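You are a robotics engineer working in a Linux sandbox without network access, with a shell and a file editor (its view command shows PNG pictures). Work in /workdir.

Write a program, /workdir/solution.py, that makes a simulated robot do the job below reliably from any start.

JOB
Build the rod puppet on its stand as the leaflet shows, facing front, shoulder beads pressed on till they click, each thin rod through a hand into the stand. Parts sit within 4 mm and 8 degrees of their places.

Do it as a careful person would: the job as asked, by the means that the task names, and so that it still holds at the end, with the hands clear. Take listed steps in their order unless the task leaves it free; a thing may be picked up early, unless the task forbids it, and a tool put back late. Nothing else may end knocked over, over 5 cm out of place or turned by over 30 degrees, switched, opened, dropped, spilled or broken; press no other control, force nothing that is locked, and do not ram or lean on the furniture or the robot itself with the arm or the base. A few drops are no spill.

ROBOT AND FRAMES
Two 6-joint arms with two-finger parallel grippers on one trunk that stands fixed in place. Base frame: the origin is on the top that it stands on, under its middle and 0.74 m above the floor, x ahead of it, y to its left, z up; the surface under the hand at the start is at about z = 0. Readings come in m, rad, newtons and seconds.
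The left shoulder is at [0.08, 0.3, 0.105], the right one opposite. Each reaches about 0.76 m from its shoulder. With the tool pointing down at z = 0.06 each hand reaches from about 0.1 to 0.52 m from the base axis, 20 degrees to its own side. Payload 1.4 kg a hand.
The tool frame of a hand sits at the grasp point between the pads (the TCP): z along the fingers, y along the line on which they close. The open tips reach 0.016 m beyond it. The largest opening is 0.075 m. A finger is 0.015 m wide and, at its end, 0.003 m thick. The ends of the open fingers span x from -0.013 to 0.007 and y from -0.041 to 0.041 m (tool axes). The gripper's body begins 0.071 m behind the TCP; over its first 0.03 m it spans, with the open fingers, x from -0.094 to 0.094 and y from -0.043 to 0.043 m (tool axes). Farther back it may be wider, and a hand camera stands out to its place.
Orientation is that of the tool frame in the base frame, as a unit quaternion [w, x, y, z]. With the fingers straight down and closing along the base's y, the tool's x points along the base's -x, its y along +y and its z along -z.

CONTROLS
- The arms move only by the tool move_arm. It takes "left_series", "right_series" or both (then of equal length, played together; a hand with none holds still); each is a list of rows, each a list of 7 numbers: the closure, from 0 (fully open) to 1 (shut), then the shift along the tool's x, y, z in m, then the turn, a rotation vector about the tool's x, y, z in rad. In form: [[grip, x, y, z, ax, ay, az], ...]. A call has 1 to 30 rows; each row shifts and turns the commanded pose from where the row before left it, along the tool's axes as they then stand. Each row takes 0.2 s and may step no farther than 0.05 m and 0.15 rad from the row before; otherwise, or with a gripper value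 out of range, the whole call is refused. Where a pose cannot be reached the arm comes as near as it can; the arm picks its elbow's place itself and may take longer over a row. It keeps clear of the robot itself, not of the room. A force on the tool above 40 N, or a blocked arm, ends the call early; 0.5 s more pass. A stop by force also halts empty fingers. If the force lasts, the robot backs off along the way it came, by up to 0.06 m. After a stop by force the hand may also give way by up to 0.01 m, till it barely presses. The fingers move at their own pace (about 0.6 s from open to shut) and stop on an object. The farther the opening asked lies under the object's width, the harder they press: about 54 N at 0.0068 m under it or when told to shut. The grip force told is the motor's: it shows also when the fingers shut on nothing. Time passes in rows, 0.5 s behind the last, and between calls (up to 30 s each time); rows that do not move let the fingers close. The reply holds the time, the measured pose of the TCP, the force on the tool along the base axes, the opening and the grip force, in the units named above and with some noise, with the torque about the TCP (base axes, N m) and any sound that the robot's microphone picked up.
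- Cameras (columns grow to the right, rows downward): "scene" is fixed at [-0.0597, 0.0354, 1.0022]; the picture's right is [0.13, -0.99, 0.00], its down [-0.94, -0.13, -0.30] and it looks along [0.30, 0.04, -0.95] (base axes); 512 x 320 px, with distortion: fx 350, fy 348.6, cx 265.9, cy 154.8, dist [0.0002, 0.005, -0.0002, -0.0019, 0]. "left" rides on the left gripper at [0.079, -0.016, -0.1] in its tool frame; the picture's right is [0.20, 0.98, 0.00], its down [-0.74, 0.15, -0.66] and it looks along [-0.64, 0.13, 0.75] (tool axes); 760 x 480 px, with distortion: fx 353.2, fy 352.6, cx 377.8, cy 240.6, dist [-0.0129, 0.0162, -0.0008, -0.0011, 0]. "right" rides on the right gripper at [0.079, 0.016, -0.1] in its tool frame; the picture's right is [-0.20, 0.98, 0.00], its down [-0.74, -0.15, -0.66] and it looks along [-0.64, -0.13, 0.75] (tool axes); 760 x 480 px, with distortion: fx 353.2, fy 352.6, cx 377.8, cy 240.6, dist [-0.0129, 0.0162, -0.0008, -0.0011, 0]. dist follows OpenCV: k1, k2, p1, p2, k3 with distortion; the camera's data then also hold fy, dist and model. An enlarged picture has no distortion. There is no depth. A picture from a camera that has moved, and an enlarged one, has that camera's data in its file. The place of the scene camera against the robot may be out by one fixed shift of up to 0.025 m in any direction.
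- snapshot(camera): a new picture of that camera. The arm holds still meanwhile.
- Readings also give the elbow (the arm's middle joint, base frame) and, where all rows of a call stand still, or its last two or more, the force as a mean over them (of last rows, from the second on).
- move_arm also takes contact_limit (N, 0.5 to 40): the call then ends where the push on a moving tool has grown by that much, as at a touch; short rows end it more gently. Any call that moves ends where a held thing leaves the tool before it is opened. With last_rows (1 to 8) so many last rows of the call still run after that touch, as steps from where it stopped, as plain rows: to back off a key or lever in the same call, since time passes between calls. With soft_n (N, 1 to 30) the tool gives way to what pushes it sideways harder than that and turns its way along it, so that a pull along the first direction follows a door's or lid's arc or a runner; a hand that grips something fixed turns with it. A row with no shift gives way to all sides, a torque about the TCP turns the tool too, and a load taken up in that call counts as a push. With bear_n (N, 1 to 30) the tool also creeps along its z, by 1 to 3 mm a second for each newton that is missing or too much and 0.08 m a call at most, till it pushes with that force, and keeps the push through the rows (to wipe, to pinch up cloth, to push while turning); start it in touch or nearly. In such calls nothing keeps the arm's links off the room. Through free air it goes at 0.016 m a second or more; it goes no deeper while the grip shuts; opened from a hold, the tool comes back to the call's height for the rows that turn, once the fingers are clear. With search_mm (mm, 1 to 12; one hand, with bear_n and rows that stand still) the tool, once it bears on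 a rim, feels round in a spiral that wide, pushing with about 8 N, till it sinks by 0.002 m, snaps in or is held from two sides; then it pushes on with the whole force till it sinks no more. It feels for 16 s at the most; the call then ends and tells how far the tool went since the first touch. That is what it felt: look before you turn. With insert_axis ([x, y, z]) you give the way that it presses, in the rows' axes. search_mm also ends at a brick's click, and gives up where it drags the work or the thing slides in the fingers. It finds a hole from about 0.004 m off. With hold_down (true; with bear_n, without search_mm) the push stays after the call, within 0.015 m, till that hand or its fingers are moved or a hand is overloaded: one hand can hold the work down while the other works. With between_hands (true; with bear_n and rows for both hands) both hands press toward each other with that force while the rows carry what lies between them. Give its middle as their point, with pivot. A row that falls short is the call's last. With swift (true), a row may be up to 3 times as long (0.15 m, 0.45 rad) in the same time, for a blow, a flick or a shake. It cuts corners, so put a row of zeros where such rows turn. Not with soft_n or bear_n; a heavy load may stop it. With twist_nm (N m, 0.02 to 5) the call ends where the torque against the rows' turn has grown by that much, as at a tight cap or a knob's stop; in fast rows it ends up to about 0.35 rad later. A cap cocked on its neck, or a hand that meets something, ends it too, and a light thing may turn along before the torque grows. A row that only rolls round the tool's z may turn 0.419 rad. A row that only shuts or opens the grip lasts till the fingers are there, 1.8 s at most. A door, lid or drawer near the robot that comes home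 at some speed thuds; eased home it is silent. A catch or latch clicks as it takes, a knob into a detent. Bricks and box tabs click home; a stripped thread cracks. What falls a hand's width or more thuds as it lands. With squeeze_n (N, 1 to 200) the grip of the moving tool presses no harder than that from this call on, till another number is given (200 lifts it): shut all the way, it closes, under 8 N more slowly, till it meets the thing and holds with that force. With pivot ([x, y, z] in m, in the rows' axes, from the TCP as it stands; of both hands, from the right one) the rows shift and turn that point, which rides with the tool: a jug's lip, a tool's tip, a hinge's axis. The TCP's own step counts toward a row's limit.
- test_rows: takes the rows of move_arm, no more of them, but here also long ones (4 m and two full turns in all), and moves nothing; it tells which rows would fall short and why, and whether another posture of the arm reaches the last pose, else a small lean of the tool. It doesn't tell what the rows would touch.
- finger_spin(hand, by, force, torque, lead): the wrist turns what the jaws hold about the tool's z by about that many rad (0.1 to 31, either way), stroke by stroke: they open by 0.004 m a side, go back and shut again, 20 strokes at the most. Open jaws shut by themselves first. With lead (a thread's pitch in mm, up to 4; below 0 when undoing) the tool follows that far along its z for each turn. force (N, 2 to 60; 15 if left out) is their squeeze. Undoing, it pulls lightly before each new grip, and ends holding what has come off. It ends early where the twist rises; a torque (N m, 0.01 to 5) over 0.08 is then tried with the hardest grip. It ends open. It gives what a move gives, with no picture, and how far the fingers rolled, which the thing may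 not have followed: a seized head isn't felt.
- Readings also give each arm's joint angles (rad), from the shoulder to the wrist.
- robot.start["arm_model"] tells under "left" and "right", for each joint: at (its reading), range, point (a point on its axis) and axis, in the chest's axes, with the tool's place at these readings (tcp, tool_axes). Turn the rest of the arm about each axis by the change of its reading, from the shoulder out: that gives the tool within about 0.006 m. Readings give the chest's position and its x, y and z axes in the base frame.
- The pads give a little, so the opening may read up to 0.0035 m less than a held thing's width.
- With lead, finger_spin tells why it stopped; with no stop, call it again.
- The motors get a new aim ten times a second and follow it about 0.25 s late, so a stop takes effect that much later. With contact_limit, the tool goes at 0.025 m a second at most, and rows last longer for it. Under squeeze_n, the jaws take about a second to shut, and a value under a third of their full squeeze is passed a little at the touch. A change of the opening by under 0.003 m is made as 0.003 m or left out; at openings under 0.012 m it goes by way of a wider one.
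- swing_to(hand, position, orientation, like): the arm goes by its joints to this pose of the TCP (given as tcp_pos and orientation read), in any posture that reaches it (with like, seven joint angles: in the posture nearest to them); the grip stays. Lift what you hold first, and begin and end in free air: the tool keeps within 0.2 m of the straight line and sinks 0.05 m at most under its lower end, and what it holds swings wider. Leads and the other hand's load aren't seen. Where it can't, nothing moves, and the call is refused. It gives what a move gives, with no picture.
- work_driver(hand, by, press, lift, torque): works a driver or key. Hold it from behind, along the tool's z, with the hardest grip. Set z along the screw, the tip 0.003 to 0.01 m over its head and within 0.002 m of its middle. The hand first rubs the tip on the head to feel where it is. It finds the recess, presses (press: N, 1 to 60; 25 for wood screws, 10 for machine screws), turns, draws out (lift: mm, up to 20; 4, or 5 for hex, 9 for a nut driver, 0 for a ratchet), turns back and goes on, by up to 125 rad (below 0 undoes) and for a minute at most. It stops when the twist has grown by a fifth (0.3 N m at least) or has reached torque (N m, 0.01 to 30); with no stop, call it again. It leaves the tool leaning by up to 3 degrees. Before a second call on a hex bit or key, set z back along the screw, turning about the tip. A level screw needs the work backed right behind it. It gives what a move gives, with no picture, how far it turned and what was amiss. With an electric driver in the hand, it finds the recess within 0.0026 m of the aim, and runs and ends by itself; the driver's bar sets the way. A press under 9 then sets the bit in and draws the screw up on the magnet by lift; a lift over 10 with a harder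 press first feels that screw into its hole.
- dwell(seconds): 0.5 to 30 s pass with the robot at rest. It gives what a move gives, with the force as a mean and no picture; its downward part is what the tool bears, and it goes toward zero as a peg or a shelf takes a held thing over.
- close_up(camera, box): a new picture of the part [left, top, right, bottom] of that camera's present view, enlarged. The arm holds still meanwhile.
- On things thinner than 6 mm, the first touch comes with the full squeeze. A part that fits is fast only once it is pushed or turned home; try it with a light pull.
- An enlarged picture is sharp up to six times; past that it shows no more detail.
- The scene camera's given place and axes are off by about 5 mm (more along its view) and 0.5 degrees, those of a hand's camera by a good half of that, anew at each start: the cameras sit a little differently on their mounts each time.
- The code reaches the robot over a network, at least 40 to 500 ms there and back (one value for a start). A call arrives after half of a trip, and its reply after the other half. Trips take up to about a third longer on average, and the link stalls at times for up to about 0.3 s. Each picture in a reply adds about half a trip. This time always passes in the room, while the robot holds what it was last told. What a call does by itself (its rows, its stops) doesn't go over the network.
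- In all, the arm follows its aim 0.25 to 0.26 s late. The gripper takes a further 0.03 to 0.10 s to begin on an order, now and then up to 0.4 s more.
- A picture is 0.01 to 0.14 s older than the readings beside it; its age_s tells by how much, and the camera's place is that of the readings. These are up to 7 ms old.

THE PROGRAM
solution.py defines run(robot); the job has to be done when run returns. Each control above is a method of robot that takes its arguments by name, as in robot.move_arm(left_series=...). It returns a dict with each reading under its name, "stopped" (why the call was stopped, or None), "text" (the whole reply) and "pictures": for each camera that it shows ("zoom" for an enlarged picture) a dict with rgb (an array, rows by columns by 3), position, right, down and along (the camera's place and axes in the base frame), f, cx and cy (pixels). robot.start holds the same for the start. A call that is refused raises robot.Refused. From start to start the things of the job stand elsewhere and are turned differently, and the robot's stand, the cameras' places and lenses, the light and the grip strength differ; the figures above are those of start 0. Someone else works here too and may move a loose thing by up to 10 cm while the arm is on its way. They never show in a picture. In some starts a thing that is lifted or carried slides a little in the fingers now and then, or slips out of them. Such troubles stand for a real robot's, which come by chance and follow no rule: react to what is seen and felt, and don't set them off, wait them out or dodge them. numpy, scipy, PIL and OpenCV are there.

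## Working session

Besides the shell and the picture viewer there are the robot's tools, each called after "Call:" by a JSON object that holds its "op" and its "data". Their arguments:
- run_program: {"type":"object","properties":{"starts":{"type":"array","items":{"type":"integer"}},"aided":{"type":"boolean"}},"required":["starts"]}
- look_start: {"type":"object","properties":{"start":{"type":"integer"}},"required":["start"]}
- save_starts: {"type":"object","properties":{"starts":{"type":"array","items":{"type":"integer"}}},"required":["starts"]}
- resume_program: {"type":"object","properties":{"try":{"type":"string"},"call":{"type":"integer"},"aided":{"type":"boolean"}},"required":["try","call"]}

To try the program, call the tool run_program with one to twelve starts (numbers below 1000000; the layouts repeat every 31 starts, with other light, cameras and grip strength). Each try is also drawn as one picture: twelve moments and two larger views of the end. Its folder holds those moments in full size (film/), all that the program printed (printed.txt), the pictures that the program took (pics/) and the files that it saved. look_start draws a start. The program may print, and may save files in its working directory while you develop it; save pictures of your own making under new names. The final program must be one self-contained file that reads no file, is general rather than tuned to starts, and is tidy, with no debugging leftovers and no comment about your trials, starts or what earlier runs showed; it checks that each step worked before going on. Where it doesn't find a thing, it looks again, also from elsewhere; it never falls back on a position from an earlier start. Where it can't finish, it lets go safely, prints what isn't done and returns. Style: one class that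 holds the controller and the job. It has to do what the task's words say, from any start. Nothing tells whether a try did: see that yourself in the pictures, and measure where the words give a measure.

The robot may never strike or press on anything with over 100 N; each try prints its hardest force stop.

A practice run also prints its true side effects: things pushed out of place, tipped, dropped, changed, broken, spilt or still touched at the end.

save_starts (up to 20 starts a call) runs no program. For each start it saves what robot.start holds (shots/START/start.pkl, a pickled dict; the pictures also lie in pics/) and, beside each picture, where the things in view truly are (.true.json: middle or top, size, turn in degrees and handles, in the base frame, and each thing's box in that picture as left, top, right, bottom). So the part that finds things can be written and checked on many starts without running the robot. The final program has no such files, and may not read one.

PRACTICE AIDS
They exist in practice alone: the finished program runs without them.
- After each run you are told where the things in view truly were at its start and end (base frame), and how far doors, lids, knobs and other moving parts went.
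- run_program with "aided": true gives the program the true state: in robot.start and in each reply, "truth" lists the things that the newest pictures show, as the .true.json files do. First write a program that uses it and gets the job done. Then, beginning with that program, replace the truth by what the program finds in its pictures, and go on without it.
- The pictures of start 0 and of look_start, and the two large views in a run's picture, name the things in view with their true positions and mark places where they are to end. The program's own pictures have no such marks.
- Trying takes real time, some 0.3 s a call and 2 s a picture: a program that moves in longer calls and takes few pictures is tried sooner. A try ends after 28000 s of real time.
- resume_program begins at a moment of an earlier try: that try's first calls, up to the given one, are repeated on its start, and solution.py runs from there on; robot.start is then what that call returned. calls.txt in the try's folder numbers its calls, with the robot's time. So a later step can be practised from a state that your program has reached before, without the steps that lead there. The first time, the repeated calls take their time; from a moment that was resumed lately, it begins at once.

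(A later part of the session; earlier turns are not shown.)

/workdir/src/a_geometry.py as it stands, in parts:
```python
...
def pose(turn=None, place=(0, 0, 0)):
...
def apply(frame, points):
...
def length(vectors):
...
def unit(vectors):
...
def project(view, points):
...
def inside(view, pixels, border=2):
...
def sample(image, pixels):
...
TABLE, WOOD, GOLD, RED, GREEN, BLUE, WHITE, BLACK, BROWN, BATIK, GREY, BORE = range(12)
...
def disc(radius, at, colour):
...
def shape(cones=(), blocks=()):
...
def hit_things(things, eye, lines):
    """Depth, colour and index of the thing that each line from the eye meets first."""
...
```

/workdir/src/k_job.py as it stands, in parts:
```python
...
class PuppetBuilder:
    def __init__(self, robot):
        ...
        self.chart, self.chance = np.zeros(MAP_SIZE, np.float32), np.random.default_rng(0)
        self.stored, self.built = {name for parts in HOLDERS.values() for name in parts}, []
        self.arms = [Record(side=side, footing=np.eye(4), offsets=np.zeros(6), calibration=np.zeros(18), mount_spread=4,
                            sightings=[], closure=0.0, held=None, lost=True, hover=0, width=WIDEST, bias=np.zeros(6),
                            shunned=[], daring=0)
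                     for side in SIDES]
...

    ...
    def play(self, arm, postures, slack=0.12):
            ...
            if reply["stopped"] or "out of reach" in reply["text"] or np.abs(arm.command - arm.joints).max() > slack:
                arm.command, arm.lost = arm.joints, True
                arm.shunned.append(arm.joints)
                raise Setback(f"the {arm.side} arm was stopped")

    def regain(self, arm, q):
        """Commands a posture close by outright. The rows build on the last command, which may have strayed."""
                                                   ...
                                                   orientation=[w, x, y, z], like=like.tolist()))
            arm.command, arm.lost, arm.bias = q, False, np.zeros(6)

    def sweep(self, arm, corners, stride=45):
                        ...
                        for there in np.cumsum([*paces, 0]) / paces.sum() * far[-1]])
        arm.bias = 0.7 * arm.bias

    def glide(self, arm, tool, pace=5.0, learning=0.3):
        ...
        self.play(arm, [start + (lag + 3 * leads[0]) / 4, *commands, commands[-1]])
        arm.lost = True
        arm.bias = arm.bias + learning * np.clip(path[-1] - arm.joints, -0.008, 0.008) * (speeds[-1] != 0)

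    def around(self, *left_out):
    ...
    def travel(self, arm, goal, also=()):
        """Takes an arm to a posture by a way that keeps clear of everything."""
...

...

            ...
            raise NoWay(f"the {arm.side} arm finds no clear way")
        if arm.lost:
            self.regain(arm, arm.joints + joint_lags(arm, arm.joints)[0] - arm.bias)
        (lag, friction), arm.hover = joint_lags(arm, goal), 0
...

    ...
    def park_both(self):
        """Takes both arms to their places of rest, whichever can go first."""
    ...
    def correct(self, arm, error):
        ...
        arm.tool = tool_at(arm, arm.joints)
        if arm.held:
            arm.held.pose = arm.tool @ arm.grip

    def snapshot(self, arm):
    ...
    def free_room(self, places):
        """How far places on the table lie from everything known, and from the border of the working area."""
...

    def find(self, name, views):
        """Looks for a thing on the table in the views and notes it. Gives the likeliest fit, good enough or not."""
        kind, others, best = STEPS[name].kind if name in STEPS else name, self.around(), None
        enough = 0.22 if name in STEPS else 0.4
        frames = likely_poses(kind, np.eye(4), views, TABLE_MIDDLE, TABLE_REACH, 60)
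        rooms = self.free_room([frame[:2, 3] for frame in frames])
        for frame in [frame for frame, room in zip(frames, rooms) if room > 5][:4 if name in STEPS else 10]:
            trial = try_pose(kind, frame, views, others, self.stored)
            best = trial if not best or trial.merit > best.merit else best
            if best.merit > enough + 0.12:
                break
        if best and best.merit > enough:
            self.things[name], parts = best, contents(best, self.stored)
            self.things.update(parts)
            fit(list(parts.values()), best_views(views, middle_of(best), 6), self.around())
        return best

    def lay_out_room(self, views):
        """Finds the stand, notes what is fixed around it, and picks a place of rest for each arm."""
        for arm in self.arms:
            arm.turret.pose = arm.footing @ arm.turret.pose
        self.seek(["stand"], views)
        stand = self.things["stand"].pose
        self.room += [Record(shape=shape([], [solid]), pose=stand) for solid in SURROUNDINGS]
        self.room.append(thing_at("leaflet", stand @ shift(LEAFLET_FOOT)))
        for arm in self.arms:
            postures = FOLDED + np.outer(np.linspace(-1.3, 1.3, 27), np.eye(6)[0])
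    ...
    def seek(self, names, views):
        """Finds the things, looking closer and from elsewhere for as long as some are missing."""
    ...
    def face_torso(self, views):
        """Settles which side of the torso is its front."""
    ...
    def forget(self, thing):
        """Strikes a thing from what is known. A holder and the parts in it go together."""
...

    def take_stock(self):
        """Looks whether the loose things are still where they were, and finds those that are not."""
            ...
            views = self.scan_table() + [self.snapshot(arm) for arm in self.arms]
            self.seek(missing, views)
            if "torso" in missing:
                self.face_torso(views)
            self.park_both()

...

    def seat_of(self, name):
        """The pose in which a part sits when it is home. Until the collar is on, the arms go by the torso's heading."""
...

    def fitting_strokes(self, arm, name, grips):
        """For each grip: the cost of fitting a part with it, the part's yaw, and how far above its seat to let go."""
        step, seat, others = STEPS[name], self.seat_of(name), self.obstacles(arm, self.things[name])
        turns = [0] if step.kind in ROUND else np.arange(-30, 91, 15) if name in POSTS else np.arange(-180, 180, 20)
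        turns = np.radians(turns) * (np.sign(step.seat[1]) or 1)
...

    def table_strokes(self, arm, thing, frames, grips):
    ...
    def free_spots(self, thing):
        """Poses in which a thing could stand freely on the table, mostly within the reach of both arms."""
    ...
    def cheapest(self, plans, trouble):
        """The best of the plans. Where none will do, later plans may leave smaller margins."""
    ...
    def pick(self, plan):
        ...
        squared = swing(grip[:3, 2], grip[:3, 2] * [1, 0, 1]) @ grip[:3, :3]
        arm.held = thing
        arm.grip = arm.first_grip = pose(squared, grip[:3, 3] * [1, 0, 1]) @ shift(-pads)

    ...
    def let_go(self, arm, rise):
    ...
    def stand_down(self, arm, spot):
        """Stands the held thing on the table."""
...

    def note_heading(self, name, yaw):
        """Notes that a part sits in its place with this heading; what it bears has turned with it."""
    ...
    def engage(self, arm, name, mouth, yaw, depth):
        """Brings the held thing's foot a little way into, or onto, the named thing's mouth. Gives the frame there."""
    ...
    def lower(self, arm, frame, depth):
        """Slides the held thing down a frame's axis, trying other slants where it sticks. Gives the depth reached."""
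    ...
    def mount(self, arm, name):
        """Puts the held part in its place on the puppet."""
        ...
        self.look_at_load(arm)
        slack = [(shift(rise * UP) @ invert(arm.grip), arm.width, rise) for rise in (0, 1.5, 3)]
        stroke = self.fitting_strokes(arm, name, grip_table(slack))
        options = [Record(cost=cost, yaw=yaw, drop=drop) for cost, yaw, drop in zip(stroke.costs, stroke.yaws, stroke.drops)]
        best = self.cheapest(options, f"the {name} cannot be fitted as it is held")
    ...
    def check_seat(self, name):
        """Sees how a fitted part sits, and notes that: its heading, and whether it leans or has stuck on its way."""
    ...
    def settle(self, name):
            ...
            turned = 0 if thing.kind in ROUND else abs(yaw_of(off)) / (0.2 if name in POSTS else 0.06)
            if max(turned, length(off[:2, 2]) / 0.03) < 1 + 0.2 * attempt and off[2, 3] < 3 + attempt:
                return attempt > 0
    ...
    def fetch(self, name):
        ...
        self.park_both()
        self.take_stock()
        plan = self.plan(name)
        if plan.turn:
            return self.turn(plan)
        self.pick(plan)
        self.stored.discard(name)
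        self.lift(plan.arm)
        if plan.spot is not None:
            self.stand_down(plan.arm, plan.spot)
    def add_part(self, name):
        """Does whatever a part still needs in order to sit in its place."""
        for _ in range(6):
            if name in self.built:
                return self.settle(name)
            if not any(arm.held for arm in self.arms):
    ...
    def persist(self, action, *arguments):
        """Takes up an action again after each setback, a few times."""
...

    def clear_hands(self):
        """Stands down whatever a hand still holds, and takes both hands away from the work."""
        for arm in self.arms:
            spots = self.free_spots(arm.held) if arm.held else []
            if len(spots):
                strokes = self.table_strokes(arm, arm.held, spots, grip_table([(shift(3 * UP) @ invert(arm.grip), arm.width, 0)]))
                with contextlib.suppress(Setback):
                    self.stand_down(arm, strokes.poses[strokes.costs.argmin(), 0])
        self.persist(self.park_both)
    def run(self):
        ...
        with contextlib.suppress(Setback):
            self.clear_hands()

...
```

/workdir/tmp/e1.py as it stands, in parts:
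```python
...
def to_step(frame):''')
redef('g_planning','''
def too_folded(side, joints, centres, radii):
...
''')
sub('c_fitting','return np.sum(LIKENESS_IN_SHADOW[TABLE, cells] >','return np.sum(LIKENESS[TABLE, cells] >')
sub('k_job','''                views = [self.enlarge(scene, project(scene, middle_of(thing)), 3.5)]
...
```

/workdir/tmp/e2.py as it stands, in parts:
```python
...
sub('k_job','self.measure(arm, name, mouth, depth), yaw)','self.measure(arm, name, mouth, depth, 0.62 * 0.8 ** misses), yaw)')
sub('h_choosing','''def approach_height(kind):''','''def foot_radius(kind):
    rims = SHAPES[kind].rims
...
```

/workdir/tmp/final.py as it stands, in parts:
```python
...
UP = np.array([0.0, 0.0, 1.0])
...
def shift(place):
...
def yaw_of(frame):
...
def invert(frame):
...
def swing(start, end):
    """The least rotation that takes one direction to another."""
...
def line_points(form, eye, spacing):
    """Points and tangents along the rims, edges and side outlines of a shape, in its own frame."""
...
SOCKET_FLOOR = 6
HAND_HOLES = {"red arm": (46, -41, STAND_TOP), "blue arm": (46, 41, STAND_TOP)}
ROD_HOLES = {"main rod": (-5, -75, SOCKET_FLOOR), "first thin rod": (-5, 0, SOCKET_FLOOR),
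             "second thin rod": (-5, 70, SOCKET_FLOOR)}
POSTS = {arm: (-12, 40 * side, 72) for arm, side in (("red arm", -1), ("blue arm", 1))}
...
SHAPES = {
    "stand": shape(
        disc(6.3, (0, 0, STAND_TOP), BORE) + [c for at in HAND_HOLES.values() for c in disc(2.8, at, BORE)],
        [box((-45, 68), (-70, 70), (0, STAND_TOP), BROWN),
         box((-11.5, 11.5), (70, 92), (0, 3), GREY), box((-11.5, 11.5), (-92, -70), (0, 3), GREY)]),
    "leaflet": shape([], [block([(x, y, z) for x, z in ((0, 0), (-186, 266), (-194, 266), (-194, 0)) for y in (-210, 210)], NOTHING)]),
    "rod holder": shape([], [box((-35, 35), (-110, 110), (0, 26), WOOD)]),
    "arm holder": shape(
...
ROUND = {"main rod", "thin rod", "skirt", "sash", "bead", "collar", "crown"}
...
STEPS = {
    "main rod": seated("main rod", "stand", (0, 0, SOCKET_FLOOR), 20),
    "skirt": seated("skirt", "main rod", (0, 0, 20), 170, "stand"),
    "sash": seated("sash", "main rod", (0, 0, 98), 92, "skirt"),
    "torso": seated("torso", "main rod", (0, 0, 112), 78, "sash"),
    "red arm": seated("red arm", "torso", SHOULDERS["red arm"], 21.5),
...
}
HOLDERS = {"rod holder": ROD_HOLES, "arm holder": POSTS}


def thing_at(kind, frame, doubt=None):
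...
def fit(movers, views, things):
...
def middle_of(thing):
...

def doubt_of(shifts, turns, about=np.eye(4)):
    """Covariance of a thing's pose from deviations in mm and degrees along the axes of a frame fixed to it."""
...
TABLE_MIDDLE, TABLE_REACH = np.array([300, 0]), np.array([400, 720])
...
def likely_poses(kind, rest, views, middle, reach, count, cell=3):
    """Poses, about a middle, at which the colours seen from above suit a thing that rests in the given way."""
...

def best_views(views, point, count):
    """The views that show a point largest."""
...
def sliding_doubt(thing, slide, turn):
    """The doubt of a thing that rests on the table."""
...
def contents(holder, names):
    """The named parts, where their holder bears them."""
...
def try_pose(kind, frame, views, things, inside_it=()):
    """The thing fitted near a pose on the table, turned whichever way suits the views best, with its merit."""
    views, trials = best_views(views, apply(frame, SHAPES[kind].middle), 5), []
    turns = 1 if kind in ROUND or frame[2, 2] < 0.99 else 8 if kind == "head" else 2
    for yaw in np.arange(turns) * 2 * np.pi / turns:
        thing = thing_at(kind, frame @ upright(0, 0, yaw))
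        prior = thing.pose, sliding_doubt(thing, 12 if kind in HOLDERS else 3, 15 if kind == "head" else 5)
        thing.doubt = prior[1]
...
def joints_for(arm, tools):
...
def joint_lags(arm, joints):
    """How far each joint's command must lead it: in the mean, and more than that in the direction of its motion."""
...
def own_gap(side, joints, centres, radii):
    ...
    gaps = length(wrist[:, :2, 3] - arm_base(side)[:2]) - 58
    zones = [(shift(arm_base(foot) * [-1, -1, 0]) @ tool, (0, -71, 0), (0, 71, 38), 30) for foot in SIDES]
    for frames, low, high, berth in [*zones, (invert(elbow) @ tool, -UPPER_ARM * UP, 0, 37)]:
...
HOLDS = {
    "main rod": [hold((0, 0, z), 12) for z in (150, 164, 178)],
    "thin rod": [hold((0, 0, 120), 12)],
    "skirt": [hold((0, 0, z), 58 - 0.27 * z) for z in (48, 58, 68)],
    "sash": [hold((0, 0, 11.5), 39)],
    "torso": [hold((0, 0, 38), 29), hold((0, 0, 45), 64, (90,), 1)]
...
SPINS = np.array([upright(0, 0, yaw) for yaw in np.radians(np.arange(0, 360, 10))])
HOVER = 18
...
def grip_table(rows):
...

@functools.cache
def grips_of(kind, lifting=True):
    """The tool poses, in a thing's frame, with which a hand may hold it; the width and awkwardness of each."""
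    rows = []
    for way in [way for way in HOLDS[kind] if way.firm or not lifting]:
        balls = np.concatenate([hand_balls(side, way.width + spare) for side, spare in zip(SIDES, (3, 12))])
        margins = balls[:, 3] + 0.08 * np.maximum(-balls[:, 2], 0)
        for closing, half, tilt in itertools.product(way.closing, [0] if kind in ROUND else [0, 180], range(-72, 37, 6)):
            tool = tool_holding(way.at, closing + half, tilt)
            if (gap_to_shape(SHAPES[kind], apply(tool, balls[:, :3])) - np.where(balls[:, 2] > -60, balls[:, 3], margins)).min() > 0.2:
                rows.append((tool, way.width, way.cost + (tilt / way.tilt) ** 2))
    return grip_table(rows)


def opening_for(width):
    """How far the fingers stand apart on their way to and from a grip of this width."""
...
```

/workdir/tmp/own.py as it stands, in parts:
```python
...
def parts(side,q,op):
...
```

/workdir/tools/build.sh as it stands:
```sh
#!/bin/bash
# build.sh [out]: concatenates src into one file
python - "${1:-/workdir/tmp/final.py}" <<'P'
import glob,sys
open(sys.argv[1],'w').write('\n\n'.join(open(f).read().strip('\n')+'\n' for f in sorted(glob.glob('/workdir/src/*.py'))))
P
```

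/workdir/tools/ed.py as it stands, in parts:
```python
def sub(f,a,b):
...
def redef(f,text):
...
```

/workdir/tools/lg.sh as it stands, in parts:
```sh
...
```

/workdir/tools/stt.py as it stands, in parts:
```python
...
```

View /workdir/tmp/m.jpg

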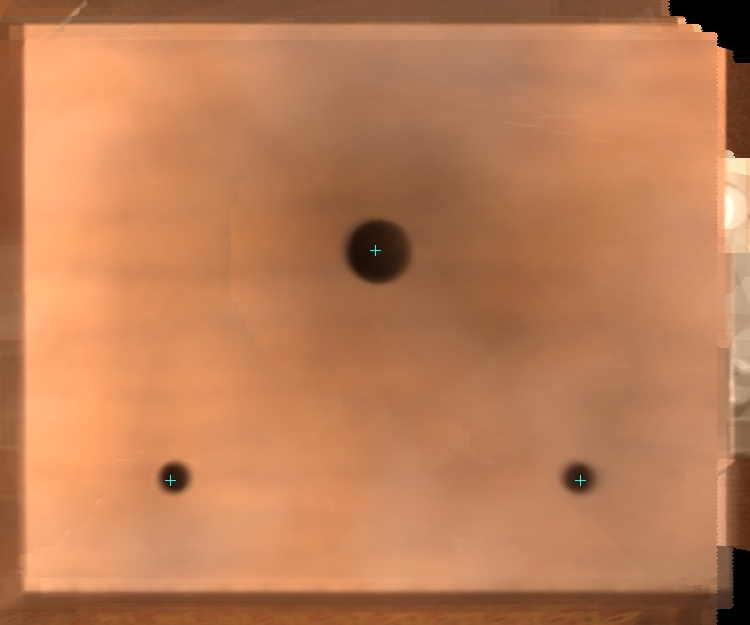

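```bash
cd /workdir; for s in 31 32 33 36 38 41 44 45 65; do echo "-- $s"; grep -E "home (first|second) thin" runs/022_start$s/log.txt | tail -4 | cut -c1-4,15-150 | sed 's/thin rod//; s/h 0.0//'; done; tools/lg.sh 022_start65 568 606 | cut -c1-260
```

```text
-- 31
 690 first  top (-0.3 1.6)   | yaws 2 -1 5 0 | true 1 -1 4 2 rod-1(-1.6 1.5 z0 t0)
 747 second  top (-1.5 -2.1)   | yaws 2 -1 1 0 | true 1 -1 1 2 rod-1(-1.9 1.4 z0 t0) rod+1(-2.3 -1.7 z0 t1)
 749 first  top (0.1 1.2)   | yaws -0 -0 -1 0 | true 1 -1 1 2 rod-1(-1.9 1.4 z0 t0) rod+1(-2.3 -1.7 z0 t1)
 751 second  top (-1.4 -2.1)   | yaws 2 2 1 0 | true 1 -1 1 2 rod-1(-1.9 1.4 z0 t0) rod+1(-2.3 -1.7 z0 t1)
-- 32
 663 first  top (0.2 -1.7) h -0.0  | yaws 1 -2 3 1 | true -1 -2 2 0 rod-1(-1.6 -0.6 z0 t1)
 719 second  top (1.8 0.5)   | yaws -1 -4 2 1 | true -2 -3 2 0 rod-1(-1.6 -0.6 z0 t1) rod+1(-0.3 -1.4 z0 t1)
 722 first  top (-0.5 -1.0) h -0.0  | yaws -1 -3 2 1 | true -2 -3 2 0 rod-1(-1.6 -0.6 z0 t1) rod+1(-0.3 -1.4 z0 t1)
 724 second  top (1.6 0.5)   | yaws -1 -3 2 1 | true -2 -3 2 0 rod-1(-1.6 -0.6 z0 t1) rod+1(-0.3 -1.4 z0 t1)
-- 33
 694 first  top (-1.1 0.4)   | yaws 2 -2 5 1 | true 0 -3 2 0 rod-1(-2.1 0.4 z0 t1)
 766 second  top (-2.5 1.3)   | yaws 1 -3 2 1 | true 0 -3 3 0 rod-1(-2.1 0.4 z0 t1) rod+1(-1.8 -0.6 z0 t2)
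 768 first  top (-1.2 0.9)   | yaws 1 -2 2 1 | true 0 -3 3 0 rod-1(-2.1 0.4 z0 t1) rod+1(-1.8 -0.6 z0 t2)
 770 second  top (-2.2 1.3)   | yaws 1 -2 2 1 | true 0 -3 3 0 rod-1(-2.1 0.4 z0 t1) rod+1(-1.8 -0.6 z0 t2)
-- 36
 606 first  top (0.1 -0.4)   | yaws 1 -3 6 1 | true 1 -3 7 2 rod-1(-1.6 0.1 z0 t0)
 665 second  top (1.5 0.8)   | yaws -0 -4 3 1 | true 0 -4 3 1 rod-1(-2.2 -0.7 z0 t0) rod+1(-0.8 -0.9 z0 t1)
 667 first  top (-0.1 -0.3)   | yaws 2 -3 5 1 | true 0 -4 3 1 rod-1(-2.2 -0.7 z0 t0) rod+1(-0.8 -0.9 z0 t1)
 669 second  top (1.5 0.7)   | yaws 0 -5 3 1 | true 0 -4 3 1 rod-1(-2.2 -0.7 z0 t0) rod+1(-0.8 -0.9 z0 t1)
-- 38
 627 first  top (1.9 1.9)   | yaws 2 -0 9 -0 | true 2 0 7 2 rod-1(-1.3 1.8 z0 t1)
 688 second  top (-0.4 -0.6)   | yaws -2 -4 3 -0 | true -1 -3 3 -1 rod-1(-2.1 0.4 z0 t0) rod+1(-0.6 -1.4 z0 t0)
 690 first  top (-0.9 0.4)   | yaws -2 -3 3 -0 | true -1 -3 3 -1 rod-1(-2.1 0.4 z0 t0) rod+1(-0.6 -1.4 z0 t0)
 692 second  top (-0.5 -0.5)   | yaws -2 -3 3 -0 | true -1 -3 3 -1 rod-1(-2.1 0.4 z0 t0) rod+1(-0.6 -1.4 z0 t0)
-- 41
 635 first  top (-1.1 1.0)   | yaws 1 1 5 1 | true 0 0 4 3 rod-1(-1.3 1.5 z0 t1)
 691 second  top (-0.7 -1.7)   | yaws 1 1 1 1 | true 0 -1 1 3 rod-1(-1.3 1.5 z0 t1) rod+1(-1.5 -2.6 z0 t1)
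 693 first  top (-1.2 1.8)   | yaws -1 -0 -1 1 | true 0 -1 1 3 rod-1(-1.3 1.5 z0 t1) rod+1(-1.5 -2.6 z0 t1)
 696 second  top (-0.8 -2.1)   | yaws -1 0 1 1 | true 0 -1 1 3 rod-1(-1.3 1.5 z0 t1) rod+1(-1.5 -2.6 z0 t1)
-- 44
 675 first  top (-1.3 1.6)   | yaws 4 -1 9 0 | true 0 -2 5 0 rod-1(-2.2 1.0 z0 t1)
 736 second  top (-2.0 -1.6)   | yaws -1 -7 1 0 | true -1 -3 1 -2 rod-1(-3.0 -0.1 z0 t2) rod+1(-1.6 -1.9 z0 t1)
 738 first  top (-3.1 0.2)   | yaws -2 -3 0 0 | true -1 -3 1 -2 rod-1(-3.0 -0.1 z0 t2) rod+1(-1.6 -1.9 z0 t1)
 740 second  top (-2.0 -1.5)   | yaws -1 -1 1 0 | true -1 -3 1 -2 rod-1(-3.0 -0.1 z0 t2) rod+1(-1.6 -1.9 z0 t1)
-- 45
 735 first  top (-1.1 1.8)   | yaws -1 -0 2 0 | true -1 0 0 -4 rod-1(-2.3 1.4 z0 t1) rod+1(-0.5 -2.4 z0 t1)
 737 second  top (0.5 -2.8)   | yaws -1 -0 0 0 | true -1 0 0 -4 rod-1(-2.3 1.4 z0 t1) rod+1(-0.5 -2.4 z0 t1)
 767 first  top (-1.8 1.4)   | yaws -0 1 1 0 | true 0 1 1 0 rod-1(-2.3 1.4 z0 t1) rod+1(-1.6 -1.6 z0 t1)
 769 second  top (-1.4 -1.6)   | yaws -0 1 1 0 | true 0 1 1 0 rod-1(-2.3 1.4 z0 t1) rod+1(-1.6 -1.6 z0 t1)
-- 65
 604 first  top (-1.0 0.1)   | yaws 1 -3 6 -1 | true 2 -4 7 -1 rod-1(-2.3 -0.7 z0 t0)
 661 second  top (0.3 0.5)   | yaws -2 -6 1 -1 | true -2 -7 1 -4 rod-1(-3.1 -1.8 z0 t2) rod+1(-1.0 -1.5 z0 t0)
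 663 first  top (-2.9 -1.8)   | yaws -2 -6 1 -1 | true -2 -7 1 -4 rod-1(-3.1 -1.8 z0 t2) rod+1(-1.0 -1.5 z0 t0)
 665 second  top (0.5 0.5)   | yaws -2 -6 1 -1 | true -2 -7 1 -4 rod-1(-3.1 -1.8 z0 t2) rod+1(-1.0 -1.5 z0 t0)

 573 fit srr beaded torso s60/524 d(0 -0.4 0.1) r(0.3 -0.2 0.5)
 573 fit srr red arm s71/413 d(0 0.6 0) r(-0.3 -1.8 -0.3)
 573 fit srr red arm s71/399 d(-0.8 0.6 1.4) r(-0.6 -1.9 0.2) thin rod s82/129 d(2.1 0.7 1.5) r(0.5 -0.6 0)
 573 measured (1.8 -2.2 20.4) tilt (-1.0 0.1) (-1.9 0.6) > 8.0 (0.3 -0.6 8.4)
 577 fit rr beaded torso s48/129 d(-0.2 -0.1 0) r(0.4 0.6 -0.1)
 577 fit rr red arm s67/386 d(0.1 0.3 0.1) r(-0.6 -2.0 -0.5)
 577 fit rr red arm s66/384 d(-0.8 0.7 1.5) r(-0.8 -1.8 0.3) thin rod s82/150 d(1.8 0.8 -0.4) r(0.2 -0.7 0)
 577 measured (0.2 -0.8 7.8) tilt (-2.2 0.8) (-1.8 0.8) > 3.0 (-0.3 -0.3 2.8) > -2.0 (0.6 -0.6 -1.2) > -4.7 (-0.3 -1.2 -4.9) > 0 (0.8 -0.6 0.8)
 584 fit rr beaded torso s55/233 d(0.4 0 0) r(0.2 -0.6 -0.8)
 584 fit rr red arm s71/345 d(0 -0.2 0.1) r(0.1 -1.2 2.0)
 584 fit rr red arm s71/345 d(-0.8 -0.2 0.8) r(-0.2 -1.1 0.2) thin rod s64/98 d(1.3 0.4 -0.6) r(0.7 -0.6 0)
 584 fit rr red arm s70/345 d(-0.8 -0.2 0.8) r(-0.1 -1.1 0.2) thin rod s63/98 d(1.3 0.4 -0.6) r(0.7 -0.6 0)
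 584 measured (1.6 0.4 -19.7) tilt (-2.0 0.3) (-1.1 0.2) > 0 (0.3 -0.3 -0.6) > 0 (1.4 -0.4 0.3) > 0 (1.4 -0.1 -0.3) > 0 (1.0 0 -0.3)
 593 fit rrr stand s63/277 d(0 0 0) r(0.1 0 0) thin rod s71/153 d(1.2 -0.5 -0.1) r(0.5 -0.6 0)
 593 fit rrr stand s62/277 d(0 0 0) r(0.1 0 0) thin rod s71/153 d(1.2 -0.5 -0.1) r(0.5 -0.6 0)
 593 measured (1.0 -1.5 10.3) tilt (-0.3 0.2) (-0.1 -0.1) > 3.0 (-0.5 -0.4 3.2) > -2.0 (0.9 -1.5 0) > -3.5 (0.2 -2.0 -2.8) > -6.3 (0.7 -1.4 -6.0) > 0 (0.6 -2.0 2.2) > 0 (0.7 -1.7 3.8)
 599 let go
 604 fit lr beaded torso s50/520 d(0.5 -0.4 -0.1) r(0.1 -0.1 -0.1)
 604 fit lr red arm s57/328 d(0.3 -0.1 -0.2) r(-0.2 -0.9 -0.8)
 604 fit lr thin rod s81/127 d(0.2 0.1 0.5) r(0.2 0.3 0)
 604 home first thin rod top (-1.0 0.1) h 0 | yaws 1 -3 6 -1 | true 2 -4 7 -1 rod-1(-2.3 -0.7 z0 t0)
 604 === STEP a second thin rod cpu 149
```

```bash
cd /workdir; cat tools/ed.py; cp -r src tmp/src_022; cat > tmp/e.py <<'E'
import sys;sys.path.insert(0,'tools')
from ed import *
K='k_job'
sub(K,"held=None, lost=True, hover=0","held=None, hover=0")
sub(K,"""                arm.command, arm.lost = arm.joints, True
""","""                arm.command = arm.joints
""")
sub(K,"arm.command, arm.lost, arm.bias = q, False, np.zeros(6)","arm.command, arm.bias = q, np.zeros(6)")
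sub(K,"        arm.lost = True\n","")
sub(K,"""        if arm.lost:
            self.regain(arm, arm.joints + joint_lags(arm, arm.joints)[0] - arm.bias)""","""        self.regain(arm, arm.joints + joint_lags(arm, arm.joints)[0] - arm.bias)""")
sub(K,"        arm.bias = 0.7 * arm.bias\n","")
sub(K,"def fitting_strokes(self, arm, name, grips):","def fitting_strokes(self, arm, name, grips, stride=15):")
sub(K,"np.arange(-30, 91, 15) if name in POSTS else np.arange(-180, 180, 20)","np.arange(-45 + stride, 106 - stride, stride) if name in POSTS else np.arange(-180, 180, stride)")
sub(K,"grip_table(slack))\n        options","grip_table(slack), 3)\n        options")
sub('g_planning',"(0, -71, 0), (0, 71, 38)","(0, -80, 0), (0, 80, 38)")
sub('b_parts','(46, -41, STAND_TOP), "blue arm": (46, 41, STAND_TOP)','(45.3, -40.5, STAND_TOP), "blue arm": (45.3, 40.5, STAND_TOP)')
sub('b_parts','disc(2.8, at, BORE)','disc(3.0, at, BORE)')
sub(K,"length(off[:2, 2]) / 0.03)","length(off[:2, 2]) / 0.024)")
E
python tmp/e.py; grep -n "\.lost" src/*.py tools/dev.py; cat src/a_geometry.py | sed -n 1,175p
```

```text
def sub(f,a,b):
    f='/workdir/src/'+f+'.py';s=open(f).read();assert a in s,a;open(f,'w').write(s.replace(a,b,1))
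def redef(f,text):
    "replace the def (method or function) of the same name by the text"
    import re
    f='/workdir/src/'+f+'.py';s=open(f).read();text=text.strip('\n')+'\n'
    ind,name=re.search(r'^( *)def (\w+)\(',text,re.M).groups()
    m=re.search(r'^%sdef %s\(.*\n(?:\n*%s +\S.*\n)*'%(ind,name,ind),s,re.M);assert m,name
    open(f,'w').write(s[:m.start()]+text+s[m.end():])
"""Builds the rod puppet. Lengths are in mm and angles in rad; a pose is a 4 x 4 matrix."""
import contextlib
import functools
import itertools
from types import SimpleNamespace as Record

import cv2
import numpy as np
from scipy import ndimage
from scipy.optimize import least_squares
from scipy.spatial import ConvexHull
from scipy.spatial.transform import Rotation

UP = np.array([0.0, 0.0, 1.0])


# ---------------------------------------------------------------- poses and cameras

def pose(turn=None, place=(0, 0, 0)):
    result = np.eye(4)
    if turn is not None:
        result[:3, :3] = turn
    result[:3, 3] = place
    return result


def rotation(vector):
    return Rotation.from_rotvec(vector).as_matrix()


def shift(place):
    return pose(None, place)


def upright(x, y, yaw, z=0.0):
    return pose(rotation(UP * yaw), (x, y, z))


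def yaw_of(frame):
    return np.arctan2(frame[1, 0], frame[0, 0])


def invert(frame):
    return np.linalg.inv(frame)


def apply(frame, points):
    return np.asarray(points, float) @ frame[:3, :3].T + frame[:3, 3]


def apply_each(frames, points):
    return points @ frames[:, :3, :3].transpose(0, 2, 1) + frames[:, None, :3, 3]


def to_step(frame):
    """A pose as its shift and its rotation vector."""
    return np.r_[frame[:3, 3], Rotation.from_matrix(frame[:3, :3]).as_rotvec()]


def from_step(step):
    return pose(rotation(step[3:]), step[:3])


def length(vectors):
    return np.linalg.norm(vectors, axis=-1)


def unit(vectors):
    vectors = np.asarray(vectors, float)
    return vectors / np.maximum(length(vectors), 1e-12)[..., None]


def swing(start, end):
    """The least rotation that takes one direction to another."""
    axis = np.cross(unit(start), unit(end))
    return rotation(unit(axis) * np.arctan2(length(axis), unit(start) @ unit(end)))


def project(view, points):
    local = (np.asarray(points, float) - view.pose[:3, 3]) @ view.pose[:3, :3]
    return view.f * local[..., :2] / np.maximum(local[..., 2:], 1.0) + view.centre


def sight_lines(view, pixels):
    flat = (np.asarray(pixels, float) - view.centre) / view.f
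    return unit(np.concatenate([flat, np.ones_like(flat[..., :1])], -1)) @ view.pose[:3, :3].T


def on_level(view, pixels, height=0.0):
    """Where the pixels' lines of sight meet a level plane."""
    lines = sight_lines(view, pixels)
    return view.pose[:3, 3] + lines * (height - view.pose[2, 3]) / np.minimum(lines[..., 2:], -1e-3)


def inside(view, pixels, border=2):
    return np.all((pixels >= border) & (pixels <= np.array(view.size) - 1 - border), -1)


def sample(image, pixels):
    return cv2.remap(image, np.ascontiguousarray(pixels, np.float32), None, cv2.INTER_LINEAR,
                     borderMode=cv2.BORDER_REPLICATE)


def pinhole(picture):
    """A picture of the robot's as a view without distortion."""
    rgb, f = picture["rgb"], picture["f"]
    centre = np.array([picture["cx"], picture["cy"]])
    if "dist" in picture:
        lens = np.array([[f, 0, centre[0]], [0, picture["fy"], centre[1]], [0, 0, 1]])
        ideal = np.array([[f, 0, centre[0]], [0, f, centre[1]], [0, 0, 1]])
        warp = cv2.initUndistortRectifyMap(lens, np.array(picture["dist"], float), None, ideal,
                                           rgb.shape[1::-1], cv2.CV_32FC1)
        rgb = cv2.remap(rgb, *warp, cv2.INTER_CUBIC, borderMode=cv2.BORDER_REPLICATE)
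    axes = Rotation.from_matrix(np.c_[picture["right"], picture["down"], picture["along"]]).as_matrix()
    return Record(rgb=cv2.GaussianBlur(rgb, (0, 0), 0.6), f=f, centre=centre, size=rgb.shape[1::-1],
                  pose=pose(axes, 1000 * np.asarray(picture["position"])))


# ---------------------------------------------------------------- shapes

TABLE, WOOD, GOLD, RED, GREEN, BLUE, WHITE, BLACK, BROWN, BATIK, GREY, BORE = range(12)
NOTHING = -1


def lathe(profile, at=(0, 0, 0), axis=UP):
    """A turned surface as cones. Profile rows: radius, height, colour up to the next row."""
    axis, cones = unit(axis), []
    for (r0, h0, colour), (r1, h1, *_) in zip(profile, profile[1:]):
        if h1 < h0:
            r0, h0, r1, h1 = r1, h1, r0, h0
        cones.append([*(np.array(at) + h0 * axis), *axis, max(h1 - h0, 0.01), r0, r1, colour])
    return cones


def disc(radius, at, colour):
    return lathe([(radius, 0.02, colour), (0, 0.02)], at)


def limb(start, end, r0, r1, bands):
    """A tapering stick. Bands: how far along it each colour begins."""
    axis = np.subtract(end, start)
    rows = [(r0 + far / length(axis) * (r1 - r0), far, colour) for far, colour in [*bands, (length(axis), None)]]
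    return lathe(rows, start, axis)


def ball(at, radius, colour):
    angles = np.linspace(0, np.pi, 7)
    return lathe([(radius * np.sin(a), -radius * np.cos(a), colour) for a in angles], at)


def block(corners, colour):
    """A convex solid, with its faces' planes and its edges."""
    corners = np.array(corners, float)
    hull = ConvexHull(corners)
    edges = [np.intersect1d(hull.simplices[i], hull.simplices[j])
             for i, neighbours in enumerate(hull.neighbors) for j in neighbours
             if j > i and hull.equations[i, :3] @ hull.equations[j, :3] < 0.999]
    return Record(corners=corners, planes=np.unique(hull.equations.round(5), axis=0),
                  edges=corners[np.array(edges)], colour=colour)


def box(xs, ys, zs, colour):
    return block(list(itertools.product(xs, ys, zs)), colour)


def shape(cones=(), blocks=()):
    cones = np.array(cones, float).reshape(-1, 10)
    base, axis, height, r0, r1 = cones[:, :3], cones[:, 3:6], cones[:, 6], cones[:, 7], cones[:, 8]
    rims = np.unique(np.r_[np.c_[base, axis, r0], np.c_[base + axis * height[:, None], axis, r1]].round(3), axis=0)
    points = np.concatenate([rims[:, :3], *(b.corners for b in blocks)])
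    radii = np.r_[rims[:, 6], np.zeros(len(points) - len(rims))]
    middle = (points.min(0) + points.max(0)) / 2
    return Record(base=base, axis=axis, height=height, r0=r0, slope=(r1 - r0) / height,
                  colour=cones[:, 9].astype(int), rims=rims[rims[:, 6] > 0.5], blocks=list(blocks),
                  middle=middle, radius=(length(points - middle) + radii).max())
```

```bash
cd /workdir; cat > tmp/a.py <<'E'
import sys,glob;sys.path.insert(0,'tools')
from fits import *
xs=np.arange(-45,45,.25);ys=np.arange(-120,120,.25);G_=np.stack(np.meshgrid(xs,ys,[26],indexing='ij'),-1)[:,:,0]
tot=np.zeros((*G_.shape[:2],3));cnt=np.zeros(G_.shape[:2])+1e-3;n=0
for f in sorted(glob.glob('runs/02[12]*/fits/*thinrod.pkl')+glob.glob('runs/019*/fits/*thinrod.pkl')):
    m,V,things,pri=loadfit(f)
    if len(m)>1 or len(V)>1 or not hasattr(m[0],'kind'): continue
    H=[t for t in things if getattr(t,'kind','')=='rod holder']
    if not H or length(H[0].pose[:2,3]-m[0].pose[:2,3])>90: continue
    h=H[0];h.doubt=sliding_doubt(h,1.5,.3);fit([h],V,things+m)
    if h.support<.4: continue
    P=apply(h.pose,G_);n+=1
    for v in V:
        px=project(v,P);eye=v.pose[:3,3];s=P[::8,::8].reshape(-1,3)
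        ok=hit_things([h]+[t for t in things+m+v.robot if t is not h],eye,unit(s-eye))[2].reshape(P[::8,::8].shape[:2])<=0
        ok=cv2.resize(cv2.erode(ok.astype(np.uint8),np.ones((3,3))),P.shape[1::-1])*inside(v,px)*(v.f/length(eye-P[0,0]))**2
        tot+=ok[...,None]*sample(v.rgb,px);cnt+=ok
im=tot/cnt[...,None];print(n)
im=np.clip(im,0,255).astype(np.uint8)
for c in ROD_HOLES.values(): cv2.drawMarker(im,(int((c[1]+120)*4),int((c[0]+45)*4)),(0,255,255),0,10)
cv2.imwrite('tmp/m.jpg',im[...,::-1])
E
OPENBLAS_NUM_THREADS=1 python tmp/a.py; sed -n 175,280p src/a_geometry.py
```

```text
7
                  middle=middle, radius=(length(points - middle) + radii).max())


def hit_shape(form, eye, lines):
    """Depth and colour at which lines from one eye first meet a shape, all in its own frame."""
    depth, colour = np.full(len(lines), np.inf), np.full(len(lines), NOTHING)
    if len(form.base):
        offset = eye - form.base
        level, climb = (offset * form.axis).sum(1), lines @ form.axis.T
        radius = form.r0 + form.slope * level
        a = 1 - climb ** 2 * (1 + form.slope ** 2)
        b = lines @ offset.T - climb * (level + form.slope * radius)
        c = (offset ** 2).sum(1) - level ** 2 - radius ** 2
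        with np.errstate(invalid="ignore", divide="ignore"):
            root = np.sqrt(b * b - a * c)
            depths = np.stack([(-b - root) / a, (-b + root) / a])
            along = level + depths * climb
            depths = np.where((depths > 0) & (along >= 0) & (along <= form.height), depths, np.inf).min(0)
        depth = depths.min(1)
        colour = np.where(np.isfinite(depth), form.colour[depths.argmin(1)], NOTHING)
    for solid in form.blocks:
        rate = lines @ solid.planes[:, :3].T + 1e-12
        crossing = -(solid.planes[:, :3] @ eye + solid.planes[:, 3]) / rate
        enter, leave = np.where(rate < 0, crossing, -np.inf).max(1), np.where(rate > 0, crossing, np.inf).min(1)
        hit = (enter > 0) & (enter < leave) & (enter < depth)
        depth[hit], colour[hit] = enter[hit], solid.colour
    return depth, colour


def hit_things(things, eye, lines):
    """Depth, colour and index of the thing that each line from the eye meets first."""
    depth = np.full(len(lines), np.inf)
    colour, index = np.full(len(lines), NOTHING), np.full(len(lines), -1)
    for k, thing in enumerate(things):
        towards = apply(thing.pose, thing.shape.middle) - eye
        near = np.flatnonzero(towards @ towards - np.maximum(lines @ towards, 0) ** 2 < thing.shape.radius ** 2)
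        if len(near):
            found, paint = hit_shape(thing.shape, apply(invert(thing.pose), eye), lines[near] @ thing.pose[:3, :3])
            first = found < depth[near]
            depth[near[first]], colour[near[first]], index[near[first]] = found[first], paint[first], k
    return depth, colour, index


def gap_to_shape(form, points):
    """Distance from points in a shape's frame to the shape, its cones taken as solid."""
    gap = np.full(len(points), np.inf)
    if len(form.base):
        level = points @ form.axis.T - (form.base * form.axis).sum(1)
        square = (points ** 2).sum(1)[:, None] - 2 * points @ form.base.T + (form.base ** 2).sum(1)
        radial = np.sqrt(np.maximum(square - level ** 2, 0))
        within = np.clip(level, 0, form.height)
        capped = np.hypot(np.maximum(radial - form.r0 - form.slope * within, 0), level - within)
        foot = np.clip((level + form.slope * (radial - form.r0)) / (1 + form.slope ** 2), 0, form.height)
        gap = np.minimum(capped, np.hypot(radial - form.r0 - form.slope * foot, level - foot)).min(1)
    for solid in form.blocks:
        gap = np.minimum(gap, (points @ solid.planes[:, :3].T + solid.planes[:, 3]).max(1))
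    return gap


def line_points(form, eye, spacing):
    """Points and tangents along the rims, edges and side outlines of a shape, in its own frame."""
    points, tangents = [], []
    for rim in form.rims:
        across = swing(UP, rim[3:6])[:, :2].T
        angles = np.linspace(0, 2 * np.pi, int(np.clip(2 * np.pi * rim[6] / spacing, 12, 72)), endpoint=False)
        points.append(rim[:3] + rim[6] * np.c_[np.cos(angles), np.sin(angles)] @ across)
        tangents.append(np.c_[-np.sin(angles), np.cos(angles)] @ across)
    straight = [edge for solid in form.blocks for edge in solid.edges]
    creases = len(straight)
    for base, axis, height, r0, slope in zip(form.base, form.axis, form.height, form.r0, form.slope):
        level = (eye - base) @ axis
        out = eye - base - level * axis
        cosine = (r0 + slope * level) / max(length(out), 1e-6)
        if abs(cosine) < 1 and height > 0.3 * spacing:
            ahead, aside = unit(out), np.cross(axis, unit(out))
            for sine in np.sqrt(1 - cosine ** 2) * np.array([-1, 1]):
                spoke = cosine * ahead + sine * aside
                straight.append((base + r0 * spoke, base + height * axis + (r0 + slope * height) * spoke))
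    sharp = [np.zeros(len(p), bool) for p in points]
    for k, (start, end) in enumerate(straight):
        count = int(np.clip(round(length(end - start) / spacing), 1, 40))
        points.append(start + np.outer((np.arange(count) + 0.5) / count, end - start))
        tangents.append(np.tile(unit(end - start), (count, 1)))
        sharp.append(np.full(count, k < creases))
    return np.concatenate(points), np.concatenate(tangents), np.concatenate(sharp)


def visible_edges(thing, view, others):
    """The edges of a thing that a view should show: points, normals and the colours on their two sides."""
    eye = view.pose[:3, 3]
    spacing = max(1.2, 2.5 * length(apply(thing.pose, thing.shape.middle) - eye) / view.f)
    points, tangents, sharp = line_points(thing.shape, apply(invert(thing.pose), eye), spacing)
    points, tangents = apply(thing.pose, points), tangents @ thing.pose[:3, :3].T
    shown = inside(view, project(view, points), 4)
    points, tangents, sharp = points[shown], tangents[shown], sharp[shown]
    normals = unit(np.cross(points - eye, tangents))
    lines = unit(np.r_[points - 0.03 * normals, points + 0.03 * normals] - eye)
    depth, colour, index = (a.reshape(2, -1) for a in hit_things([thing, *others], eye, lines))
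    behind = np.minimum(depth - length(points - eye), 1e3)
    own = ((index == 0) & (behind < 3)).any(0)
    open_to_view = (behind > np.where(index == 0, -3, -0.3)).all(0)
    marked = (colour[0] != colour[1]) | (np.abs(behind[0] - behind[1]) > 6) | (sharp & (np.abs(behind) < 0.3).all(0))
    keep = own & open_to_view & marked
    return Record(points=points[keep], normals=normals[keep], colours=colour[:, keep])
```

View /workdir/tmp/m.jpg

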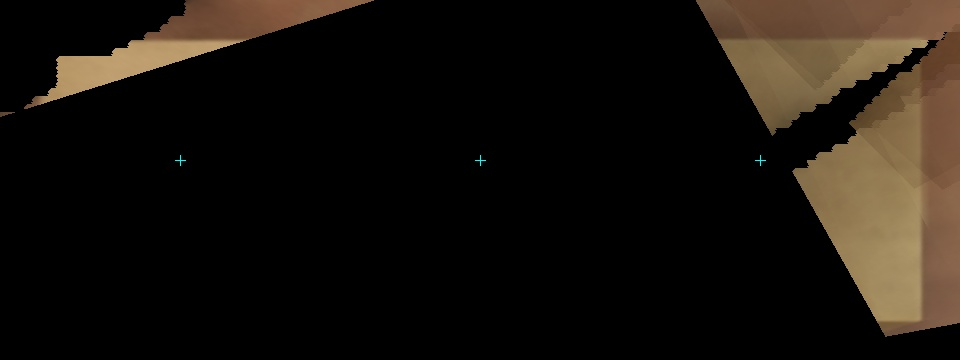

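```bash
cd /workdir; cat > tmp/e.py <<'E'
import sys;sys.path.insert(0,'tools')
from ed import *
K='k_job'
sub('b_parts','''"rod holder": shape([], [box''','''"rod holder": shape([c for at, radius in zip(ROD_HOLES.values(), (6.3, 3, 3)) for c in disc(radius, at + 20 * UP, BORE)],
                        [box''')
sub('b_parts','''"arm holder": POSTS}
''','''"arm holder": POSTS}
HOLDER_OF = {name: holder for holder, parts in HOLDERS.items() for name in parts}
''')
sub(K,"self.stored, self.built = {name for parts in HOLDERS.values() for name in parts}, []","self.stored, self.lifted, self.built = set(HOLDER_OF), set(), []")
sub(K,"shunned=[], daring=0)","shunned=[], daring=0, attempts=0)")
sub('e_finding','''def best_views(''','''@functools.cache
def ways_of_lying(kind):
    """The poses, other than upright, in which a thing may come to rest on the table; the steadiest come first."""
    points = line_points(SHAPES[kind], np.array([500.0, 0, 0]), 2)[0]
    planes = ConvexHull(points).equations
    planes = planes[np.argsort(-planes @ [*points.mean(0), 1])]
    downs = np.c_[length(planes[:, :2]), planes[:, 2]] if kind in ROUND else planes[:, :3]
    return [pose(swing(plane[:3] + 1e-6, -UP), -plane[3] * UP) for k, plane in enumerate(planes)
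            if plane[2] > -0.9 and (downs[:k] @ downs[k] < 0.85).all()][:5]


def best_views(''')
sub('e_finding','''8 if kind == "head" else 2
''','''8 if kind in ("head", *POSTS) else 2
''')
sub('e_finding','''15 if kind == "head" else 5)''','''15 if turns == 8 else 5)''')
redef(K,'''
    def find(self, name, views):
        """Looks for a thing in the views and notes it. Gives the likeliest fit, good enough or not.

        A part that has been lifted may have fallen over, or back into its holder."""
        kind, others, best = STEPS[name].kind if name in STEPS else name, self.around(), None
        enough, places = 0.22 if name in STEPS else 0.4, []
        if HOLDER_OF.get(name) in self.things:
            places.append(self.slot_of(name))
        for rest in [np.eye(4)] * (name not in HOLDER_OF) + (ways_of_lying(kind) if name in self.lifted else []):
            frames = likely_poses(kind, rest, views, TABLE_MIDDLE, TABLE_REACH, 60)
            rooms = self.free_room([apply(frame, SHAPES[kind].middle)[:2] for frame in frames])
            places += [frame for frame, room in zip(frames, rooms) if room > 5][:4 if name in STEPS else 10]
        for frame in places:
            trial = try_pose(kind, frame, views, others, self.stored)
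            best = trial if not best or trial.merit > best.merit else best
            if best.merit > enough + (0.3 if name in self.lifted else 0.12):
                break
        if best and best.merit > enough:
            self.things[name], parts = best, contents(best, self.stored)
            self.things.update(parts)
            fit(list(parts.values()), best_views(views, middle_of(best), 6), self.around())
            if name in HOLDER_OF and is_upright(best):
                self.stored.add(name)
        return best
''')
sub('c_fitting','''def doubt_of(''','''def is_upright(thing):
    return thing.pose[2, 2] > 0.95


def doubt_of(''')
sub(K,'''    def seat_of(''','''    def slot_of(self, name):
        """The pose in which its holder bears a part."""
        return self.things[HOLDER_OF[name]].pose @ shift(HOLDERS[HOLDER_OF[name]][name])

    def seat_of(''')
sub(K,'''            self.seek(missing, views)
            if "torso" in missing:
                self.face_torso(views)
''','''            for name in missing:
                self.find(name, views)
                if name in self.lifted and name not in self.things:
                    self.look_in_seat(name)
            self.seek([name for name in missing if name not in self.things], views)
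            if "torso" in missing and "torso" not in self.built:
                self.face_torso(views)
''')
sub(K,'''    def take_stock(''','''    def look_in_seat(self, name):
        """Sees whether a part that has left the fingers has ended up on the puppet."""
        self.things[name] = thing_at(STEPS[name].kind, self.seat_of(name))
        self.built.append(name)
        try:
            self.check_seat(name)
        except Missing as missing:
            self.forget(missing.thing)

    def take_stock(''')
sub(K,'''        self.take_stock()
        plan = self.plan(name)''','''        self.take_stock()
        if name in self.built:
            return
        plan = self.plan(name)''')
sub(K,'''        self.stored.discard(name)
''','''        self.stored.discard(name)
        self.lifted.add(name)
''')
sub(K,'''        arm.held = thing
''','''        arm.held, arm.attempts = thing, 0
''')
sub(K,'''        slack = [(shift(rise * UP) @ invert(arm.grip), arm.width, rise) for rise in (0, 1.5, 3)]
        stroke = self.fitting_strokes(arm, name, grip_table(slack), 3)''','''        stroke = self.fitting_strokes(arm, name, present_grips(arm), 3)''')
sub('h_choosing','''def opening_for(''','''def present_grips(arm):
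    """The grip that a hand has on its load and, as it is not known to the millimetre, the same a little higher."""
    return grip_table([(shift(rise * UP) @ invert(arm.grip), arm.width, rise) for rise in (0, 1.5, 3)])


def opening_for(''')
sub(K,'''    def note_heading(''','''    def put_back(self, arm):
        """Puts the held part into its holder or, if it has none, stands it on the table."""
        thing, grips = arm.held, present_grips(arm)
        name = next(name for name, known in self.things.items() if known is thing)
        strokes = self.table_strokes(arm, thing, self.slot_of(name) @ SPINS if name in HOLDER_OF else self.free_spots(thing), grips)
        options = [Record(cost=cost, spot=spot) for cost, spot in zip((strokes.costs + grips.cost).flat, strokes.poses.reshape(-1, 4, 4))]
        spot = self.cheapest(options, f"the {name} cannot be put back").spot
        if name not in HOLDER_OF:
            return self.stand_down(arm, spot)
        holder, depth = HOLDER_OF[name], 12 if name in POSTS else 20
        self.travel(arm, joints_for(arm, shift((depth + HOVER) * UP) @ spot @ invert(arm.grip)))
        self.lower(arm, self.engage(arm, holder, HOLDERS[holder][name] + depth * UP, yaw_of(spot), depth), depth)
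        thing.pose = spot
        self.stored.add(name)
        self.let_go(arm, depth + HOVER)

    def note_heading(''')
sub(K,'''                if arm.held:
                    self.mount(arm, name)
''','''                arm.attempts += 1
                if arm.held and arm.attempts % 4:
                    self.mount(arm, name)
                elif arm.held:
                    arm.shunned.append(arm.joints)
                    self.put_back(arm)
''')
sub(K,'''        for _ in range(6):
            try:
                return action''','''        for _ in range(11):
            try:
                return action''')
redef(K,'''
    def clear_hands(self):
        """Puts back whatever a hand still holds, and takes both hands away from the work."""
        for arm in self.arms:
            if arm.held:
                self.put_back(arm)
        self.park_both()
''')
sub(K,"            self.clear_hands()","            self.persist(self.clear_hands)")
E
python tmp/e.py; python tools/undef.py; export OPENBLAS_NUM_THREADS=1; cat tools/tfind.py; cat > tmp/a.py <<'E'
import sys;sys.path.insert(0,'tools')
from stt import *
for k in HOLDS: print(k,[(np.round(-r[2,:3],2).tolist(),round(r[2,3])) for r in ways_of_lying(k)])
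E
python tmp/a.py
```

```text
unused Exception
self attrs unknown set() lines 2340 longest 150
from ga import *
def load(s):
    d,V=pickle.load(open(f'/workdir/tmp/survey{s}.pkl','rb'));b=PuppetBuilder.__new__(PuppetBuilder);vars(b).update(d)
    b.things={};b.room=[Record(shape=MAST, pose=np.eye(4), berth=15)];b.stored={name for parts in HOLDERS.values() for name in parts}
    for a in b.arms: a.turret=Record(shape=TURRET, pose=a.footing@shift(arm_base(a.side) * [1, 1, 0]));a.daring=0
    return b,V
if __name__=='__main__':
  for s in map(int,sys.argv[1:]):
    b,V=load(s);t0=time.time();out=[];tp=G['try_pose'];n=[0]
    def tp2(*a): n[0]+=1;return tp(*a)
    G['try_pose']=tp2
    for name in ['stand',*HOLDERS,*LOOSE_PARTS]:
        n[0]=0;r=b.find(name,V);out.append('%s%s%d/%d'%(name[:3],'' if name in b.things else '!!',100*r.merit if r else 0,n[0]))
    G['try_pose']=tp
    print(s,'%.0fs'%(time.time()-t0),' '.join(out),flush=True)
main rod [([0.98, 0.17, 0.0], 6), ([0.0, 0.0, 1.0], 190)]
thin rod [([0.98, -0.17, -0.03], 2), ([0.0, 0.0, 1.0], 128)]
skirt [([0.99, 0.04, 0.13], 28), ([0.0, 0.0, 1.0], 78)]
sash [([0.0, 0.0, 1.0], 14), ([0.04, -0.67, -0.74], 12), ([0.04, -0.67, 0.74], 22), ([1.0, 0.05, 0.0], 20)]
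torso [([1.0, 0.0, -0.08], 12), ([-1.0, 0.0, -0.08], 12)]
red arm [([0.1, -0.99, 0.04], 20), ([-0.24, 0.86, -0.46], 7)]
blue arm [([0.1, 0.99, 0.04], 20), ([-0.24, -0.86, -0.46], 7)]
bead [([0.99, -0.14, -0.02], 7), ([0.49, 0.49, 0.72], 13), ([0.0, 0.0, 1.0], 15)]
collar [([0.0, 0.0, 1.0], 12), ([1.0, 0.06, 0.02], 17)]
head [([0.45, -0.89, -0.09], 15), ([0.45, 0.89, -0.09], 15), ([-0.53, 0.85, 0.05], 24), ([-0.53, -0.85, 0.05], 24), ([0.0, 0.0, 1.0], 72)]
crown [([0.82, -0.16, 0.55], 26), ([0.0, 0.0, 1.0], 42)]
```

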